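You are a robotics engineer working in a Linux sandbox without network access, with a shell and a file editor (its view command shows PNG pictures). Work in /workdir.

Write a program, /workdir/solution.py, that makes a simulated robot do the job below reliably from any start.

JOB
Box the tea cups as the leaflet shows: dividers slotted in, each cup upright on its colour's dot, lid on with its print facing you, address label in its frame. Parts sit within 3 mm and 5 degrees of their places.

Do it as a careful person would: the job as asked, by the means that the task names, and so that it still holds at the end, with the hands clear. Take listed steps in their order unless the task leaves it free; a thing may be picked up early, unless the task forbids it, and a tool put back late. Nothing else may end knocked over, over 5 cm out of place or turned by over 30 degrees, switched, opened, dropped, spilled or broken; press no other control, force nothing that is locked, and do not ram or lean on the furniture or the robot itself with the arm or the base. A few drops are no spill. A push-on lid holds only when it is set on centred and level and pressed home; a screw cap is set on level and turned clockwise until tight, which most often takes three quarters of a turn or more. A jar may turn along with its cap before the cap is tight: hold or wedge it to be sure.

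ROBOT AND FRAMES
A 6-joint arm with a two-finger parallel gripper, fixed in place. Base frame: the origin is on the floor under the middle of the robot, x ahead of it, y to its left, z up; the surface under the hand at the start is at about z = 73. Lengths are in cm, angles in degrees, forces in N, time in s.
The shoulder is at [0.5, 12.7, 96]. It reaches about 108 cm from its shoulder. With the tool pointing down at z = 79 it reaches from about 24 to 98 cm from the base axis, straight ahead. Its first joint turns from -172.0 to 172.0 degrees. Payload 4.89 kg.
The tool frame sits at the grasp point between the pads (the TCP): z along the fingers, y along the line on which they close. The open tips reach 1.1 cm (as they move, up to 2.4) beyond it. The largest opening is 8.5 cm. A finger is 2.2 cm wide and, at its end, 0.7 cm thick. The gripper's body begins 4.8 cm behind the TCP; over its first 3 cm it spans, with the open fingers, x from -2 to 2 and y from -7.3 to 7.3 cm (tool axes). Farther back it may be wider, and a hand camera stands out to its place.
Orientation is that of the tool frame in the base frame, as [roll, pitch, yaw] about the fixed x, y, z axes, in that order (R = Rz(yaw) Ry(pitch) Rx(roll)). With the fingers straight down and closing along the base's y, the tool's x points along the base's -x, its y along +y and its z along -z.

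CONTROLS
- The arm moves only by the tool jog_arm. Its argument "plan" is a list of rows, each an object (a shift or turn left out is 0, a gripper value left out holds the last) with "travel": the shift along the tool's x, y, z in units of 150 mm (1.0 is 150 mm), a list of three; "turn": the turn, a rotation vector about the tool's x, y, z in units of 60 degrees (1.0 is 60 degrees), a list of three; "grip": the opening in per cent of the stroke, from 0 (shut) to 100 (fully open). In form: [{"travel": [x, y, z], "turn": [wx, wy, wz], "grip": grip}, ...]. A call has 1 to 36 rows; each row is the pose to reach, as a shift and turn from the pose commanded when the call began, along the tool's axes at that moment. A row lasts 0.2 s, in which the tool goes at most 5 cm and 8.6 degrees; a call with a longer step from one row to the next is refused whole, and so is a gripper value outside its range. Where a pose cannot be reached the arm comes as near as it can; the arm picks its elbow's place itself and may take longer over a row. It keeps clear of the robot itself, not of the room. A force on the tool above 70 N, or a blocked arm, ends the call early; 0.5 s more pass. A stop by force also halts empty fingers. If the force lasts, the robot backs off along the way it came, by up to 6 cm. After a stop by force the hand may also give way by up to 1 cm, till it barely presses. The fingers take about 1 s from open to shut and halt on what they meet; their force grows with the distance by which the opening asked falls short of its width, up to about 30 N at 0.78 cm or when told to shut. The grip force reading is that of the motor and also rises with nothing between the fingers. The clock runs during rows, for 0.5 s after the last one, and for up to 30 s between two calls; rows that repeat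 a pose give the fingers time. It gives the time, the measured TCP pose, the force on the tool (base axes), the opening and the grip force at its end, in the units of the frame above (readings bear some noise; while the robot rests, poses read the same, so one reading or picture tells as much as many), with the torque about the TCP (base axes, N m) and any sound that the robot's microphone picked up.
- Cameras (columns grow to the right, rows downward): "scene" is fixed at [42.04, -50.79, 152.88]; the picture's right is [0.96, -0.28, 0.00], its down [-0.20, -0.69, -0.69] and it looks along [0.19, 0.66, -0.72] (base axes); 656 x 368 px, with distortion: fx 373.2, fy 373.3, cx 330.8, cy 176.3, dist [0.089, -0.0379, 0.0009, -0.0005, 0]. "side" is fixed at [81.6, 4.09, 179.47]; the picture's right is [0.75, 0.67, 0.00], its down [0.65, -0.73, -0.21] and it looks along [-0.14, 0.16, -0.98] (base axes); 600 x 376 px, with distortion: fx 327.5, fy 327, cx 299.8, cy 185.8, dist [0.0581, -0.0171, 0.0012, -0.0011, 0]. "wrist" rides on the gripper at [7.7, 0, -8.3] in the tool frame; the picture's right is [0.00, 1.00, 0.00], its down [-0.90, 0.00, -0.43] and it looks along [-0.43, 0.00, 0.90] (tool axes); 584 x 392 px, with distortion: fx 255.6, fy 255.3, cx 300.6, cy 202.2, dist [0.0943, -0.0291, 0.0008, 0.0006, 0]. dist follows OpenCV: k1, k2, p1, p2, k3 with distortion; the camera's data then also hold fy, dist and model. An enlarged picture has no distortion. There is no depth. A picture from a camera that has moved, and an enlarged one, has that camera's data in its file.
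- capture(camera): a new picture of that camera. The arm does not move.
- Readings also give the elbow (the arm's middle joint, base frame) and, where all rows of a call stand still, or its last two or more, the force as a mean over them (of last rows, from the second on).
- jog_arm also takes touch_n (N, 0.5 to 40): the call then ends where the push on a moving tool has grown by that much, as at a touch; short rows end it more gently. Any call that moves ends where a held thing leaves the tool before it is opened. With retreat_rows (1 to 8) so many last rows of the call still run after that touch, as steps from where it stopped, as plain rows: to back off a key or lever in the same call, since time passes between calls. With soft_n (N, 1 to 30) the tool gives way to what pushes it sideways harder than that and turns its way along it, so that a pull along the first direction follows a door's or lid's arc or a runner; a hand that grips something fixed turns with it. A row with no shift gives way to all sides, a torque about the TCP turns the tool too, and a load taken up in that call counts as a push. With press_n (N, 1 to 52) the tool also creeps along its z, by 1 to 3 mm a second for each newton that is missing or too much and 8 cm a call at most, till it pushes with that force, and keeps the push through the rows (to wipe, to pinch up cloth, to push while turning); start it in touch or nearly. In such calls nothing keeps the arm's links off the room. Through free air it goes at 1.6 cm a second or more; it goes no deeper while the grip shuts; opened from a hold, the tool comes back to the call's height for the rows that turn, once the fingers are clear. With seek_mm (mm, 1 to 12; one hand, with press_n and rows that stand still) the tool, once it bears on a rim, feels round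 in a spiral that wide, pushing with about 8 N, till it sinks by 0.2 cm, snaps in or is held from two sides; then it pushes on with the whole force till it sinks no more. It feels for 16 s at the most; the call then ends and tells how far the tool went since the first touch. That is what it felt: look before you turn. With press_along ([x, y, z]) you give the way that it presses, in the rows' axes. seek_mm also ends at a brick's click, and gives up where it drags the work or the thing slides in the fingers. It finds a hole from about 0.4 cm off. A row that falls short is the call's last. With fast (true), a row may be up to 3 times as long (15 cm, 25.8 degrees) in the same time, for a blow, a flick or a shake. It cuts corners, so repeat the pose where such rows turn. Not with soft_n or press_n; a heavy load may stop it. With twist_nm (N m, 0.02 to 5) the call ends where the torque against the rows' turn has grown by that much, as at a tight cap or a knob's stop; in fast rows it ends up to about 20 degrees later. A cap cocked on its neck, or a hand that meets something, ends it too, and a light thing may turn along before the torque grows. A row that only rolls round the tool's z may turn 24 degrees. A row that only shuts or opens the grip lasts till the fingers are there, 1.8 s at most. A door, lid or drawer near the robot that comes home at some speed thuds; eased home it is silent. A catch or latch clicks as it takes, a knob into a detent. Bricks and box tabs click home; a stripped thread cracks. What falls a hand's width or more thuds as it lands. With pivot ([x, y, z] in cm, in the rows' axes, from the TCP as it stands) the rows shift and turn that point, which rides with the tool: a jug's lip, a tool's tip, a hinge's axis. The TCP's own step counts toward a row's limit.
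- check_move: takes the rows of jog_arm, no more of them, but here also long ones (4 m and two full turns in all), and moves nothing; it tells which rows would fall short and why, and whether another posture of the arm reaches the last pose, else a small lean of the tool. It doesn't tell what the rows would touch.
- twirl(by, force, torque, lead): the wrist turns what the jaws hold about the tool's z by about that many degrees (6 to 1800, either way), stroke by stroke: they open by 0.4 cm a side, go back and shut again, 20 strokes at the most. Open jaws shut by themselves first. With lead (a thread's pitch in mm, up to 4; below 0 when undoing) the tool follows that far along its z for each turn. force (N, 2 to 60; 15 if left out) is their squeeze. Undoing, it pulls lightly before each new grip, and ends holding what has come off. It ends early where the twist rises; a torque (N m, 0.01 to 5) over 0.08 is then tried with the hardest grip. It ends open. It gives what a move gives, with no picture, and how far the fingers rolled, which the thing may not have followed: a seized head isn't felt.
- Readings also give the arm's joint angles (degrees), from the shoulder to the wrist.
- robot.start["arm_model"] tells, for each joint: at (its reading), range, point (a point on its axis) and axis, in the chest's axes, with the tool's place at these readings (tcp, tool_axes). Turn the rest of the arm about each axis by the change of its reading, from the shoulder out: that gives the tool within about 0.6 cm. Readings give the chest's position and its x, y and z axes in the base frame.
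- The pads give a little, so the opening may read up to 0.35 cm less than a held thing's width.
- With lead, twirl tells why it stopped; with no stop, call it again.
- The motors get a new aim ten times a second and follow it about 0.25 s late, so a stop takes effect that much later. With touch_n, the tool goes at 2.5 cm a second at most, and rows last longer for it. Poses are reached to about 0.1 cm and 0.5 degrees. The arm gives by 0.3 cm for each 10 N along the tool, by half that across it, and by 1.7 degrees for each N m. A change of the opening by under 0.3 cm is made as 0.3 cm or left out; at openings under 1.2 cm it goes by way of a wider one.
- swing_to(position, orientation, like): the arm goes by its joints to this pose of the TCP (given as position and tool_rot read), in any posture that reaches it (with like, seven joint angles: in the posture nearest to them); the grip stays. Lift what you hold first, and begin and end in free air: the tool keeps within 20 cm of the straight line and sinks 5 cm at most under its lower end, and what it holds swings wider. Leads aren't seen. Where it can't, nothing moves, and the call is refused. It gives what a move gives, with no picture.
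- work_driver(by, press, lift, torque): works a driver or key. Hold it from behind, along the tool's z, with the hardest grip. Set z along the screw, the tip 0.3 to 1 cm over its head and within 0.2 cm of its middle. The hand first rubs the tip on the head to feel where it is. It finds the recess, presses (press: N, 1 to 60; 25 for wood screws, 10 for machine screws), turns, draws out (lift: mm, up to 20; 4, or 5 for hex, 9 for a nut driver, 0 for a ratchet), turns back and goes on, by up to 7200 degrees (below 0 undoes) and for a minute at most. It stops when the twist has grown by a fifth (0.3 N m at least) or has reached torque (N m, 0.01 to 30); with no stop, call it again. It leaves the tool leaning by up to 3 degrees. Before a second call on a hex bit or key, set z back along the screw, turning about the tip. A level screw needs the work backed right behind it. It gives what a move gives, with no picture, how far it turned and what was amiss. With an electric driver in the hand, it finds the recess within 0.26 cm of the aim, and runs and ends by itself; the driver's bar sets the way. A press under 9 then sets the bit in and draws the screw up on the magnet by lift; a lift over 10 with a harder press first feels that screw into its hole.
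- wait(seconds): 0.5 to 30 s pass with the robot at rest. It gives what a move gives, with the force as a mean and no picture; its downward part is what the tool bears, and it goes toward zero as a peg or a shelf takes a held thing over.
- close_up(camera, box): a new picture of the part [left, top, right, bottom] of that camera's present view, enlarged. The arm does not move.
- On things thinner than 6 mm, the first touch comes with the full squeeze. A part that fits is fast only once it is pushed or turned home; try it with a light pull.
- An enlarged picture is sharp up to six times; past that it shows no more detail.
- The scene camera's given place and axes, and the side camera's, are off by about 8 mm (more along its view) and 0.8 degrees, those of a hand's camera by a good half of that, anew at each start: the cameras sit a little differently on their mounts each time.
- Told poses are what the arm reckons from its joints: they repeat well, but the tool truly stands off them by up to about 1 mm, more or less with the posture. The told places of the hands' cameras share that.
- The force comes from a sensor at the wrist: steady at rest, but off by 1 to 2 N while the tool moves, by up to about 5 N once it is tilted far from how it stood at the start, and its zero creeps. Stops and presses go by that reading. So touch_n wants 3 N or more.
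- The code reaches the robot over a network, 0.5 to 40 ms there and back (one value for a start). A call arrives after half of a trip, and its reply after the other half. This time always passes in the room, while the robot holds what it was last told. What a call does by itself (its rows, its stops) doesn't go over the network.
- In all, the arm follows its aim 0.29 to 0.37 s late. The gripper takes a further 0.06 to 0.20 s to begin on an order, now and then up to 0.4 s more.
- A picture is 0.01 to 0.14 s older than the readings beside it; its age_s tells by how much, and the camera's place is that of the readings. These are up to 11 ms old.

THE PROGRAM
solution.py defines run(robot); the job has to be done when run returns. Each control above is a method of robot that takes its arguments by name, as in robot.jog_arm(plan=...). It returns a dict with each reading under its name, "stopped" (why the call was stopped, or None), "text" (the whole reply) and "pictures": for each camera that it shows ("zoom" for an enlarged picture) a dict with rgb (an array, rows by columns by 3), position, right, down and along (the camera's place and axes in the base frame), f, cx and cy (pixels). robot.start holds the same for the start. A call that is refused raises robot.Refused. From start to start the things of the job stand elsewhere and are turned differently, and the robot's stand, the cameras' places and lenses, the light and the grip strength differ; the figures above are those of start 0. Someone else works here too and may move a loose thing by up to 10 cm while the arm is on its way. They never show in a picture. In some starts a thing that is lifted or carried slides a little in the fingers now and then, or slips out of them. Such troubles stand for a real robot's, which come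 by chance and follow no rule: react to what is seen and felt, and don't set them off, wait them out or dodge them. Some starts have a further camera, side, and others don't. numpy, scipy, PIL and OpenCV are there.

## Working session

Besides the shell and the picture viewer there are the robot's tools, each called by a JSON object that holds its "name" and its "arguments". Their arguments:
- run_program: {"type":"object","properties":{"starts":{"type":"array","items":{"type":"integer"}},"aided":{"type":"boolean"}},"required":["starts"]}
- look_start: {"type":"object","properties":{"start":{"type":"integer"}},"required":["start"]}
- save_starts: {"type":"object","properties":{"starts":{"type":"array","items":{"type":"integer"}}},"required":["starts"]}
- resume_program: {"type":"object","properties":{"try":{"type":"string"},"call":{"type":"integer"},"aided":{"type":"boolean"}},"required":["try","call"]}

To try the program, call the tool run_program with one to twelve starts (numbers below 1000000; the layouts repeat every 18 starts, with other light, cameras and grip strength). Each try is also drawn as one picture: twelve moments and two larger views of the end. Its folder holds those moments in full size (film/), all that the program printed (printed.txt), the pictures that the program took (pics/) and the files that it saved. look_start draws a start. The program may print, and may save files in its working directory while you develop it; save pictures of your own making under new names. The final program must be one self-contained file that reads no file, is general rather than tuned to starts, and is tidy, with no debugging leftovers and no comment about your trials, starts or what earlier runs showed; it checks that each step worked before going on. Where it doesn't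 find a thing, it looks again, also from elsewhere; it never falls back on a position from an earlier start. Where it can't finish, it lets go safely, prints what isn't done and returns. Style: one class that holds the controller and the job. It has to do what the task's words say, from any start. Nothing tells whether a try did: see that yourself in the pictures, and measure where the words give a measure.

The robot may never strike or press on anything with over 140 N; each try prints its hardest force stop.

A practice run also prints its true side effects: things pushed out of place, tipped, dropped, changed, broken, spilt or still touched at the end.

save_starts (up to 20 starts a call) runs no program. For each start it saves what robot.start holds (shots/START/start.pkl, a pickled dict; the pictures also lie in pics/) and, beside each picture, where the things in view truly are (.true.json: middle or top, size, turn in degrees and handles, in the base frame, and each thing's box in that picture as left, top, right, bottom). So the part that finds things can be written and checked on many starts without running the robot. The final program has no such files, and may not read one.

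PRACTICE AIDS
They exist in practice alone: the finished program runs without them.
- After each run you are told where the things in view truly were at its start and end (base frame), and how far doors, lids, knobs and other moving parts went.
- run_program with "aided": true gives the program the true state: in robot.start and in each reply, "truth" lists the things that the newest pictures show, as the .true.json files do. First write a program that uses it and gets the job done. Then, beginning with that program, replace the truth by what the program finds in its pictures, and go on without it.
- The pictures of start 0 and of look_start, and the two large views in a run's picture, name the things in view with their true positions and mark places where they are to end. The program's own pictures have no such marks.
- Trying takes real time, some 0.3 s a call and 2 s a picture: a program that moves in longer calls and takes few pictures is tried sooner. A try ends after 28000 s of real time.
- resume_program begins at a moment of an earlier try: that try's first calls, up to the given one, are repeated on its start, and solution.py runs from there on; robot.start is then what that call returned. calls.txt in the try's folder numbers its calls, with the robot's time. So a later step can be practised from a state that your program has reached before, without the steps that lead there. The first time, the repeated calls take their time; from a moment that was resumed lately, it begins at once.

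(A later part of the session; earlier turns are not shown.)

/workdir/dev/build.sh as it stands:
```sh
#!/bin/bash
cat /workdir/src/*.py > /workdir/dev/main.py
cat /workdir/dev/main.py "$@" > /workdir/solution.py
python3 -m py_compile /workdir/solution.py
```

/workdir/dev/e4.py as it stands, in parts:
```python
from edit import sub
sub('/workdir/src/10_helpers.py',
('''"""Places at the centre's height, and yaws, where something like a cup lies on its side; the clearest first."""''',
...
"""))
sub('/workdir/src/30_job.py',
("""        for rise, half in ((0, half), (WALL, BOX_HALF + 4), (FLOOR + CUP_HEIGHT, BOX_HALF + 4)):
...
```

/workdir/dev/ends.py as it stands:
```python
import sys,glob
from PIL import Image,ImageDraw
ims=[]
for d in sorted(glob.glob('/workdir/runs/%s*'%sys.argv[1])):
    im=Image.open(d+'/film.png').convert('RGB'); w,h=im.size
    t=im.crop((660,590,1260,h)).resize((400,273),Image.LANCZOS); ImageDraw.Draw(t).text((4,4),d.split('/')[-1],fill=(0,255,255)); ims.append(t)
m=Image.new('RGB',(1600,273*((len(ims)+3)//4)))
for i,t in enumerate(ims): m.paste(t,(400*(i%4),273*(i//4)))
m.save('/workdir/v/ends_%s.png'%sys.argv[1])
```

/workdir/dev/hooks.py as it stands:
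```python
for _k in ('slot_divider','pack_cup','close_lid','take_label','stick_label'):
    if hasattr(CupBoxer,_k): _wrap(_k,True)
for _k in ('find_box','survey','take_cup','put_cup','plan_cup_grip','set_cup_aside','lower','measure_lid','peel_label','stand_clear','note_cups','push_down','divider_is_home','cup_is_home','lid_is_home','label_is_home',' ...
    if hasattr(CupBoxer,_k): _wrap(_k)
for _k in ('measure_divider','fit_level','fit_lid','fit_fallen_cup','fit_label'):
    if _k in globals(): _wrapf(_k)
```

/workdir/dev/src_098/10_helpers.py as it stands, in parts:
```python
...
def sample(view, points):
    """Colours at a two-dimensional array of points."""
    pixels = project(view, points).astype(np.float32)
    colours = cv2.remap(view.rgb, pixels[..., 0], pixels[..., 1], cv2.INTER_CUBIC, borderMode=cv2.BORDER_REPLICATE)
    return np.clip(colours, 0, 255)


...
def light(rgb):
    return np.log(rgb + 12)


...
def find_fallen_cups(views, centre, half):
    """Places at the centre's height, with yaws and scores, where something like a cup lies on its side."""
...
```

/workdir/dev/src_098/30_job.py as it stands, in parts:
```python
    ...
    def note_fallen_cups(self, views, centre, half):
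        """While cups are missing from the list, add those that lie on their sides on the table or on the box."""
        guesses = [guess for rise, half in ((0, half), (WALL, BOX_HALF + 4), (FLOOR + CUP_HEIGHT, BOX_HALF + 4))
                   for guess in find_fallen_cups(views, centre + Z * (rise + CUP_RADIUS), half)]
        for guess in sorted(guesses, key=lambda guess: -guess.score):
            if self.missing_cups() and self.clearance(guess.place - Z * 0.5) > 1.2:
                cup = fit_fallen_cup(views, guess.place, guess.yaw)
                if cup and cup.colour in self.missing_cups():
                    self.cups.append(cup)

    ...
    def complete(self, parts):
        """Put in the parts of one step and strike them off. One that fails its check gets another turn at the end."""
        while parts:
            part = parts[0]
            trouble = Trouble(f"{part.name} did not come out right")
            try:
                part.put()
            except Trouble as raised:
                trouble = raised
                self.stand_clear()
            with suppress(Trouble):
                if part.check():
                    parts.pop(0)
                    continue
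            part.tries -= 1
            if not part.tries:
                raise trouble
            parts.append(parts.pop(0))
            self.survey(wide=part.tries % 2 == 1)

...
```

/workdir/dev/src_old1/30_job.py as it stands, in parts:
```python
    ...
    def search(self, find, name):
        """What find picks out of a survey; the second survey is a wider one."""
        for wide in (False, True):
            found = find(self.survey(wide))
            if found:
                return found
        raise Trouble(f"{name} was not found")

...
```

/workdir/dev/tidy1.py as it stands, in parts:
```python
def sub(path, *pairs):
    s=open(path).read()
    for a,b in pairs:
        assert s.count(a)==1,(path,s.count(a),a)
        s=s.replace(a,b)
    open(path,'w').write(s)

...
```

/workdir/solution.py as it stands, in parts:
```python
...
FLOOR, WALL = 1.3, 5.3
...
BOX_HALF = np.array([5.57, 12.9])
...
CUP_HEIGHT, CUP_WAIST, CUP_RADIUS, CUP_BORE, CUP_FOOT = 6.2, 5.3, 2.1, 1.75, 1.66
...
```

View /workdir/runs/099_start275/film.png

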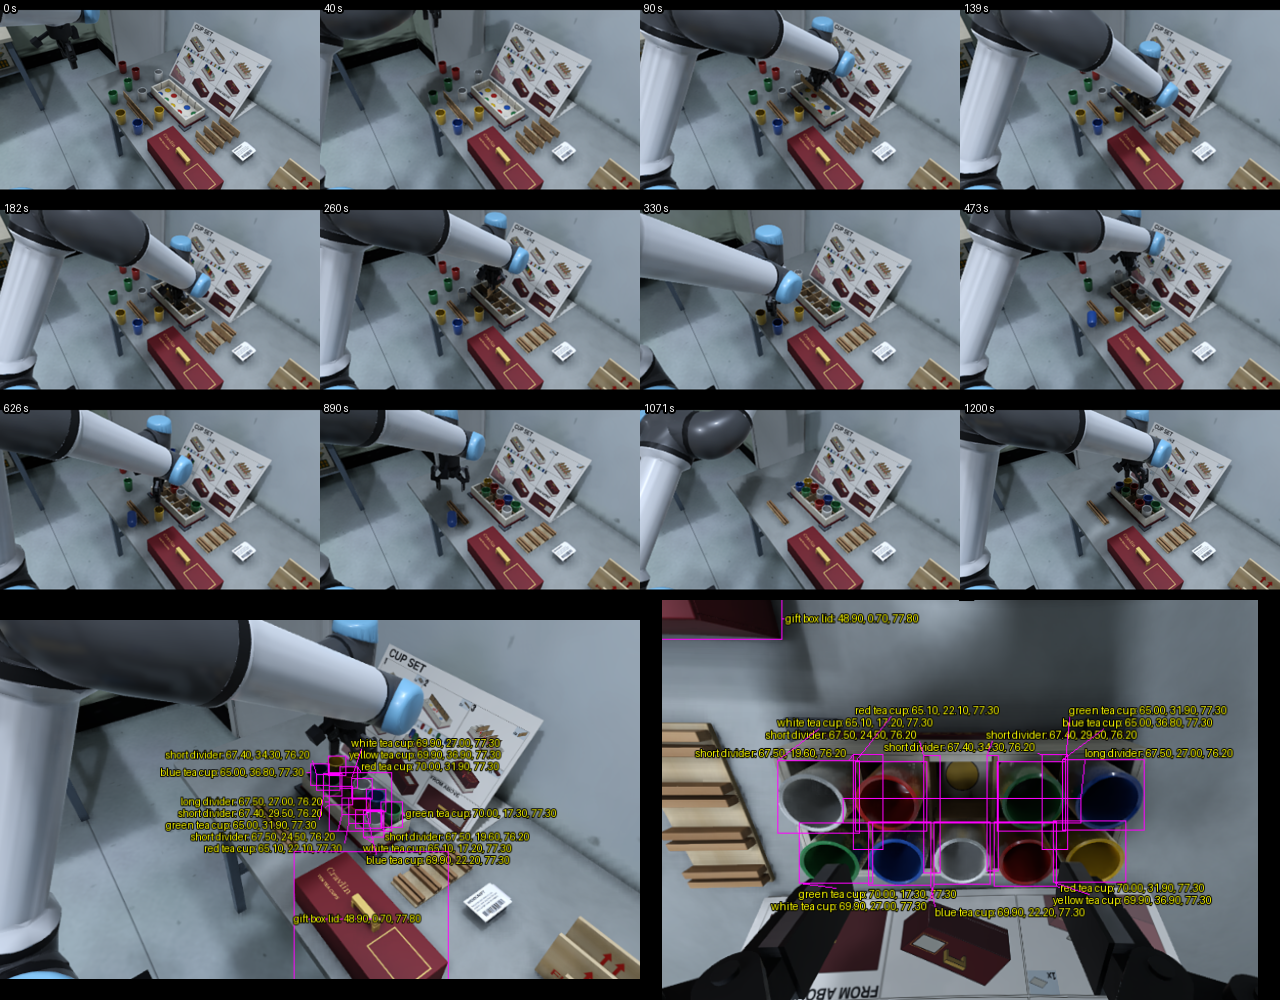

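```bash
cd /workdir && sed -n 411,422p runs/099_start275/log.txt | cut -c1-330; echo; python3 - <<'E'
import glob,re
for f in sorted(glob.glob('runs/0[7-9]*/log.txt')):
    L=open(f,errors='ignore').read().split('\n')
    for i,l in enumerate(L):
        if l.startswith('!! put_cup') and 'slipped' in l:
            j=i
            while not L[j].startswith('> put_cup'): j-=1
            m=re.search(r'place=\[([^\]]*)\] axis=\[([^\]]*)\]',L[j])
            rows=[x for x in L[j:i] if x.startswith('    #')]
            p=re.search(r'\[([-\d., ]*)\]',rows[-1]).group(1)
            st=re.search(r'stopped in row (\d+)',' '.join(rows))
            snd=[re.sub(r'.*(sound|heard)','',x)[:70] for x in L[j:i+8] if 'sound' in x or 'heard' in x]
            print(f.split('/')[1],'from',m.group(1),'at',p,'row',st and st.group(1),snd)
E
```

```text
    #194 t 461.4 2  [41.61, 32.19, 82.95] [179.8, 0.0, 135.0] F [0.3, -0.7, 0.6] M [0.09, 0.04, 0.04] o 6.03 0.1 
> lower [41.67, 32.22, 79.52] #194
    #195 t 463.5 7 {'touch_n': 5} [41.68, 32.24, 79.46] [179.8, 0.0, 135.0] F [0.9, -1.2, -0.1] M [0.16, 0.11, 0.02] o 6.03 0.0 
< lower -0.06
    #196 t 465.4 3  [41.68, 32.24, 79.5] [179.9, 0.0, 135.0] F [0.59, -1.1, 0.36] M [0.14, 0.07, 0.01] o 4.03 42.6 
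< take_cup {place=[41.67, 32.22, 79.19] axis=[0.0, 0.0, 1.0] colour=yellow}
> put_cup {place=[41.67, 32.22, 79.19] axis=[0.0, 0.0, 1.0] colour=yellow} [69.93, 36.82, 80.49] R[0.0, 0.0, 0.0] #196
    #197 t 467.4 36  [41.61, 32.22, 86.17] [179.7, 0.0, 135.0] F [0.5, -0.8, -1.2] M [0.12, 0.07, 0.01] o 0.75 1.0 stopped in row 8: the held thing left the tool; the commanded pose is now the measured one
    #198 t 468.8 3  [41.61, 32.22, 86.18] [179.7, 0.0, 135.0] F [0.4, -0.78, -1.0] M [0.09, 0.04, 0.01] o 0.0 35.7  heard: crash
!! put_cup a yellow cup slipped out of the fingers
!! pack_cup a yellow cup slipped out of the fingers
> stand_clear #198

072_start76 from 71.3, 25.16, 79.14 at 71.26, 25.14, 83.21 row 5 []
072_start76 from 58.91, 20.07, 79.14 at 58.9, 20.12, 86.18 row 8 [': crash']
072_start78 from 53.45, 37.42, 79.14 at 53.39, 37.43, 86.65 row 8 []
072_start84 from 83.97, 42.27, 79.19 at 83.97, 42.27, 85.33 row 7 []
072_start85 from 77.67, 46.01, 79.12 at 77.67, 46.05, 86.8 row 9 []
072_start85 from 67.82, 47.02, 75.3 at 68.46, 47.2, 82.86 row 8 []
073_start95 from 54.82, 49.34, 79.15 at 55.27, 48.62, 88.52 row 11 []
074_start208 from 84.86, 40.25, 79.22 at 84.84, 40.29, 86.68 row 8 []
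074_start212 from 60.27, 58.25, 79.22 at 60.27, 58.26, 85.11 row 7 []
074_start215 from 71.83, 16.41, 79.16 at 72.13, 16.6, 88.56 row 11 []
074_start215 from 73.13, 46.22, 79.16 at 73.12, 46.23, 85.47 row 7 []
074_start216 from 88.91, 45.78, 79.11 at 88.78, 45.65, 83.89 row 6 []
074_start216 from 80.88, 33.9, 79.11 at 80.88, 33.9, 88.47 row 10 []
074_start217 from 59.84, 47.78, 79.24 at 59.8, 47.74, 84.44 row 6 []
074_start217 from 71.45, 31.06, 79.24 at 71.4, 31.08, 85.61 row 7 []
074_start99 from 70.05, 7.43, 80.46 at 70.03, 7.42, 87.2 row 7 []
091_start218 from 80.07, -9.84, 79.14 at 80.02, -9.84, 85.33 row 7 []
091_start222 from 63.06, 40.15, 79.19 at 62.98, 40.11, 83.77 row 5 []
091_start225 from 70.01, 45.34, 79.16 at 69.99, 45.34, 88.07 row 10 []
093_start229 from 79.73, 48.12, 79.03 at 79.44, 46.06, 88.48 row 13 []
094_start225 from 78.42, 39.03, 79.16 at 78.41, 39.04, 88.0 row 10 []
095_start230 from 77.19, 39.29, 79.17 at 77.23, 39.25, 84.85 row 6 []
095_start230 from 60.24, 58.27, 79.17 at 60.21, 58.26, 86.83 row 9 []
095_start235 from 87.49, 50.53, 79.2 at 87.14, 50.25, 86.04 row 8 []
095_start240 from 74.63, 48.11, 79.2 at 74.7, 48.15, 83.79 row 5 []
096_start245 from 66.32, 16.32, 79.15 at 66.35, 16.32, 85.78 row 7 []
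096_start248 from 92.91, 51.84, 79.17 at 92.5, 51.51, 85.55 row 8 []
098_start258 from 56.85, 10.58, 79.19 at 56.88, 10.55, 84.13 row 6 []
098_start258 from 81.29, 42.63, 79.19 at 81.23, 42.66, 83.89 row 5 []
098_start258 from 88.81, 37.02, 79.19 at 88.86, 37.03, 86.43 row 8 []
098_start259 from 63.8, 52.01, 79.18 at 63.77, 51.98, 87.86 row 10 []
099_start268 from 86.01, 43.15, 79.24 at 85.98, 43.21, 84.65 row 6 []
099_start271 from 59.81, 47.75, 79.21 at 60.45, 47.1, 88.63 row 11 []
099_start271 from 71.4, 31.05, 79.21 at 71.46, 31.01, 84.19 row 6 []
099_start275 from 44.86, 23.56, 79.19 at 46.4, 23.48, 88.63 row 12 []
099_start275 from 41.67, 32.22, 79.19 at 41.61, 32.22, 86.18 row 8 [': crash']
```

```bash
cd /workdir && dev/build.sh && python3 dev/lint.py; sed -n 348,445p solution.py; grep -n "print(\|open(\|import \|#" solution.py | cut -c1-140
```

```text
unused fn run
unread fields []
no doc __init__ 10

# -------------------------------------------------------------------- matching templates

def edge_field(rgb):
    """The direction of the edges in a picture as doubled angles, of length near 1 where an edge is clear."""
    logs = ndimage.gaussian_filter(light(rgb), (0.8, 0.8, 0))
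    slopes = np.gradient(logs, axis=0) + 1j * np.gradient(logs, axis=1)
    return np.sum(slopes ** 2, -1) / (np.sum(np.abs(slopes) ** 2, -1) + 0.04 ** 2)


def blend(views, grid, feature, margin=0.0):
    """A feature of the pictures on a level grid, averaged over the views; the steepest and least glaring count most."""
    total, seen = 0.0, 1e-4
    step = grid[1, 0, 0] - grid[0, 0, 0]
    for view in views:
        rgb = sample(view, grid)
        clear = ndimage.uniform_filter(np.float32(shows(view, grid)), 2 * int(margin / step) + 1, mode="nearest") > 0.9
        glare = ndimage.uniform_filter(np.float32(rgb.max(-1) > 240), int(4 / step))
        steepness = (view.place[2] - grid[0, 0, 2]) / np.linalg.norm(grid - view.place, axis=-1)
        weight = clear * steepness ** 3 * (1.05 - glare) ** 2
        total, seen = total + weight * feature(rgb), seen + weight
    return total / seen


def radii(radius, step):
    """Offsets of a square kernel as complex numbers."""
    ticks = np.arange(-int(radius / step) - 1, int(radius / step) + 2) * step
    return ticks[:, None] + 1j * ticks[None, :]


def mean_over(mask):
    return mask / np.sum(mask)


def match(grid, radius, yaws, *layers):
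    """Slide a turning template over the grid. A layer is a feature map and its weights at (along, across).

    An edge field counts as 1 on edges across the yaw and -1 on edges along it.
    Returns the best score at each place and the yaw that gave it.
    """
    offsets = radii(radius, grid[1, 0, 0] - grid[0, 0, 0])
    best, best_yaw = np.full(grid.shape[:2], -np.inf), np.zeros(grid.shape[:2])
    for yaw in yaws:
        spin = np.exp(-1j * np.radians(yaw))
        local = offsets * spin
        score = sum(cv2.filter2D(np.float32((feature * spin ** 2).real if np.iscomplexobj(feature) else feature), -1,
                                 np.float32(weights(local.real, local.imag)), borderType=cv2.BORDER_CONSTANT)
                    for feature, weights in layers)
        best_yaw[score > best] = yaw
        best = np.maximum(best, score)
    return best, best_yaw


def peaks(score, least, spacing):
    """Indices of the local maxima above the least score, the highest first."""
    found = np.argwhere((score == ndimage.maximum_filter(score, spacing)) & (score > least))
    return sorted(map(tuple, found), key=lambda index: -score[index])


# -------------------------------------------------------------------- finding the box and the leaflet

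def find_dot_grid(view, centre, half):
    """The likeliest middle and turn of the two rows of coloured dots, with a score."""
    step = 0.25
    grid = level_grid(at_height(centre, TABLE_ABOUT + FLOOR), half, step)
    rgb = sample(view, grid)
    vivid = np.clip(saturation(rgb), 0.2, 0.5) / 0.3 * in_picture(view, grid)
    r = np.abs(radii(2.3, step))
    inner, outer = r < 1.1, (r > 1.7) & (r < 2.3)
    spots = np.clip(fftconvolve(vivid, inner / inner.sum() - outer / outer.sum(), "same"), 0, 0.7)
    best = (0.0, None, 0.0)
    for yaw in range(-30, 31, 3):
        score = sum(ndimage.shift(spots, -cell[:2] / step, order=0) for cell in CELLS @ turn(Z, yaw).T) / 0.7
        index = np.unravel_index(np.argmax(score), score.shape)
        if score[index] > best[0]:
            best = (score[index], grid[index], float(yaw))
    return best


def find_dot(view, centre, reach):
    """The middle of the dark ring round a dot near this place, or None where too little of it shows."""
    rays = circle(40)
    for span in (reach, 0.3, 0.25):
        offsets = np.linspace(max(DOT_RADIUS - span, 0.3), DOT_RADIUS + span, 41)
        points = centre + rays[:, None] * offsets[None, :, None]
        if not in_picture(view, points).all():
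            return None
        light = np.log(sample(view, points).max(-1) + 10)
        ridge = ndimage.gaussian_filter1d(light, 0.08 / (offsets[1] - offsets[0]), axis=1, order=2, mode="nearest")
        ring = centre + rays * peak_offsets(ridge, offsets)[0][:, None]
        fit = least_squares(lambda p: np.append(flat(ring[:, :2] - p[:2]) - p[2], 0.3 * (p[2] - DOT_RADIUS)),
                            [centre[0], centre[1], DOT_RADIUS], loss="cauchy", f_scale=0.04)
        centre = at_height(fit.x, centre[2])
    return centre if np.mean(np.abs(fit.fun) < 0.06) > 0.8 and abs(fit.x[2] - DOT_RADIUS) < 0.15 else None


def find_leaflet(views, centre, half):
    """The middle of the leaflet's lower edge, which lies at the centre's height, and the way it leans back."""
5:from collections import Counter
6:from contextlib import suppress
7:from functools import partial
8:from itertools import product, starmap, takewhile
9:from types import SimpleNamespace
11:import cv2
12:import numpy as np
13:from scipy import ndimage
14:from scipy.optimize import least_squares
15:from scipy.signal import fftconvolve
16:from scipy.spatial.transform import Rotation
20:# The hand; a step is the way gone in one row of a move.
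29:# The box; heights count from the table, and the far row of cells comes first.
38:# The parts.
51:# Slopes of the label's far, middle and near third as it is let down, and as the hand then stands up over it.
55:# Shifts along the box's x and y, and twists, tried in turn where a part meets a rim.
61:# -------------------------------------------------------------------- geometry
136:# -------------------------------------------------------------------- the hand
173:# -------------------------------------------------------------------- pictures
228:# -------------------------------------------------------------------- colours
265:# -------------------------------------------------------------------- fitting outlines
349:# -------------------------------------------------------------------- matching templates
407:# -------------------------------------------------------------------- finding the box and the leaflet
467:# -------------------------------------------------------------------- finding dividers
508:    # Its place along that line comes from the long one's notches, or from the short one's end away from the camera.
524:# -------------------------------------------------------------------- finding cups
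605:# -------------------------------------------------------------------- gripping cups
638:# -------------------------------------------------------------------- finding the lid and the label
726:# -------------------------------------------------------------------- the controller and the job
747:    # ---------------------------------------------------------------- the arm
821:                # The rows count from the robot's own aim, so the aim kept here is eased toward the readings.
966:    # ---------------------------------------------------------------- the cameras
992:    # ---------------------------------------------------------------- the box
1065:    # ---------------------------------------------------------------- the table
1137:    # ---------------------------------------------------------------- the dividers
1193:    # ---------------------------------------------------------------- the cups
1346:    # ---------------------------------------------------------------- the lid
1408:    # ---------------------------------------------------------------- the label
1534:    # ---------------------------------------------------------------- the job
1585:            print("Done: the cups are boxed, the lid is on and the label is in its frame.")
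1588:            print(f"Stopped: {trouble}. Not done: {left or 'the dividers, the cups, the lid, the label'}.")
```

```bash
cd /workdir && python3 dev/ends.py 099; for f in runs/099*/log.txt; do echo $f $(grep -a "< label_miss" $f | tail -1 | cut -c1-160); done; python3 -m pyflakes solution.py 2>&1 | head; python3 -m pycodestyle --max-line-length=120 solution.py 2>&1 | head
```

```text
runs/099_start266/log.txt < label_miss [[-0.2, 0.07, 0.0] 0.02]
runs/099_start267/log.txt < label_miss [[0.06, -0.08, 0.0] 0.13]
runs/099_start268/log.txt < label_miss [[0.06, 0.09, 0.0] 0.25]
runs/099_start269/log.txt < label_miss [[-0.01, -0.02, 0.0] 0.33]
runs/099_start270/log.txt < label_miss [[-0.02, -0.03, 0.0] 0.48]
runs/099_start271/log.txt < label_miss [[0.03, -0.05, 0.0] 0.18]
runs/099_start272/log.txt < label_miss [[0.06, -0.02, 0.0] -0.01]
runs/099_start273/log.txt < label_miss [[-0.02, 0.01, 0.0] -0.54]
runs/099_start274/log.txt < label_miss [[-0.02, -0.04, 0.0] 0.50]
runs/099_start275/log.txt
runs/099_start276/log.txt < label_miss [[0.07, -0.06, 0.0] 0.11]
runs/099_start277/log.txt < label_miss [[-0.2, 0.0, 0.0] 0.36]
python3.13: No module named pyflakes
python3.13: No module named pycodestyle
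```

```bash
cd /workdir && python3 - <<'E'
import sys; sys.path.insert(0,'dev')
from edit import sub
sub('src/10_helpers.py',
 ("""        light = np.log(sample(view, points).max(-1) + 10)
        ridge = ndimage.gaussian_filter1d(light, 0.08""","""        logs = light(sample(view, points).max(-1))
        ridge = ndimage.gaussian_filter1d(logs, 0.08"""))
sub('src/30_job.py',
 ("""        guesses = [guess for rise, half in ((0, half), (WALL, BOX_HALF + 4), (FLOOR + CUP_HEIGHT, BOX_HALF + 4))
                   for guess in find_fallen_cups(views, centre + Z * (rise + CUP_RADIUS), half)]""",
  """        guesses = [guess for rise, span in ((0, half), (WALL, BOX_HALF + 4), (FLOOR + CUP_HEIGHT, BOX_HALF + 4))
                   for guess in find_fallen_cups(views, centre + Z * (rise + CUP_RADIUS), span)]"""),
 ("""                raise trouble
            parts.append(parts.pop(0))""","""                raise trouble
            print(f"Trying again: {trouble}.")
            parts.append(parts.pop(0))"""))
E
dev/build.sh && python3 dev/lint.py; diff <(cat dev/src_098/*.py) solution.py; awk 'length>120' solution.py | wc -l; tail -48 solution.py; md5sum solution.py
```

```text
unused fn run
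unread fields []
no doc __init__ 10
435,436c435,436
<         light = np.log(sample(view, points).max(-1) + 10)
<         ridge = ndimage.gaussian_filter1d(light, 0.08 / (offsets[1] - offsets[0]), axis=1, order=2, mode="nearest")
---
>         logs = light(sample(view, points).max(-1))
>         ridge = ndimage.gaussian_filter1d(logs, 0.08 / (offsets[1] - offsets[0]), axis=1, order=2, mode="nearest")
1210,1211c1210,1211
<         guesses = [guess for rise, half in ((0, half), (WALL, BOX_HALF + 4), (FLOOR + CUP_HEIGHT, BOX_HALF + 4))
<                    for guess in find_fallen_cups(views, centre + Z * (rise + CUP_RADIUS), half)]
---
>         guesses = [guess for rise, span in ((0, half), (WALL, BOX_HALF + 4), (FLOOR + CUP_HEIGHT, BOX_HALF + 4))
>                    for guess in find_fallen_cups(views, centre + Z * (rise + CUP_RADIUS), span)]
1571a1572
>             print(f"Trying again: {trouble}.")
0
        return [[divider("the long divider", LONG, 0, 90)],
                [divider(f"short divider {k + 1}", SHORT, y, 0) for k, y in enumerate(NOTCHES)],
                cups[:5], cups[5:],
                [part("the lid", self.close_lid, self.lid_is_home)],
                [part("taking the label", self.take_label, self.holds_label)],
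                [part("sticking the label on", self.stick_label, self.label_is_home, tries=1)]]

    def complete(self, parts):
        """Put in the parts of one step and strike them off. One that fails its check gets another turn at the end."""
        while parts:
            part = parts[0]
            trouble = Trouble(f"{part.name} did not come out right")
            try:
                part.put()
            except Trouble as raised:
                trouble = raised
                self.stand_clear()
            with suppress(Trouble):
                if part.check():
                    parts.pop(0)
                    continue
            part.tries -= 1
            if not part.tries:
                raise trouble
            print(f"Trying again: {trouble}.")
            parts.append(parts.pop(0))
            self.survey(wide=part.tries % 2 == 1)

    def work(self):
        """Do the whole job, or say what is left of it; the hand ends empty and clear either way."""
        steps = []
        try:
            self.find_box()
            self.survey()
            self.note_fixtures()
            steps = self.steps()
            for parts in steps:
                self.complete(parts)
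            print("Done: the cups are boxed, the lid is on and the label is in its frame.")
        except (Trouble, self.robot.Refused) as trouble:
            left = ", ".join(part.name for parts in steps for part in parts)
            print(f"Stopped: {trouble}. Not done: {left or 'the dividers, the cups, the lid, the label'}.")
        with suppress(self.robot.Refused):
            self.stand_clear()


def run(robot):
    CupBoxer(robot).work()
e62599f7c778a7069ec7c96ac44f2658  solution.py
```

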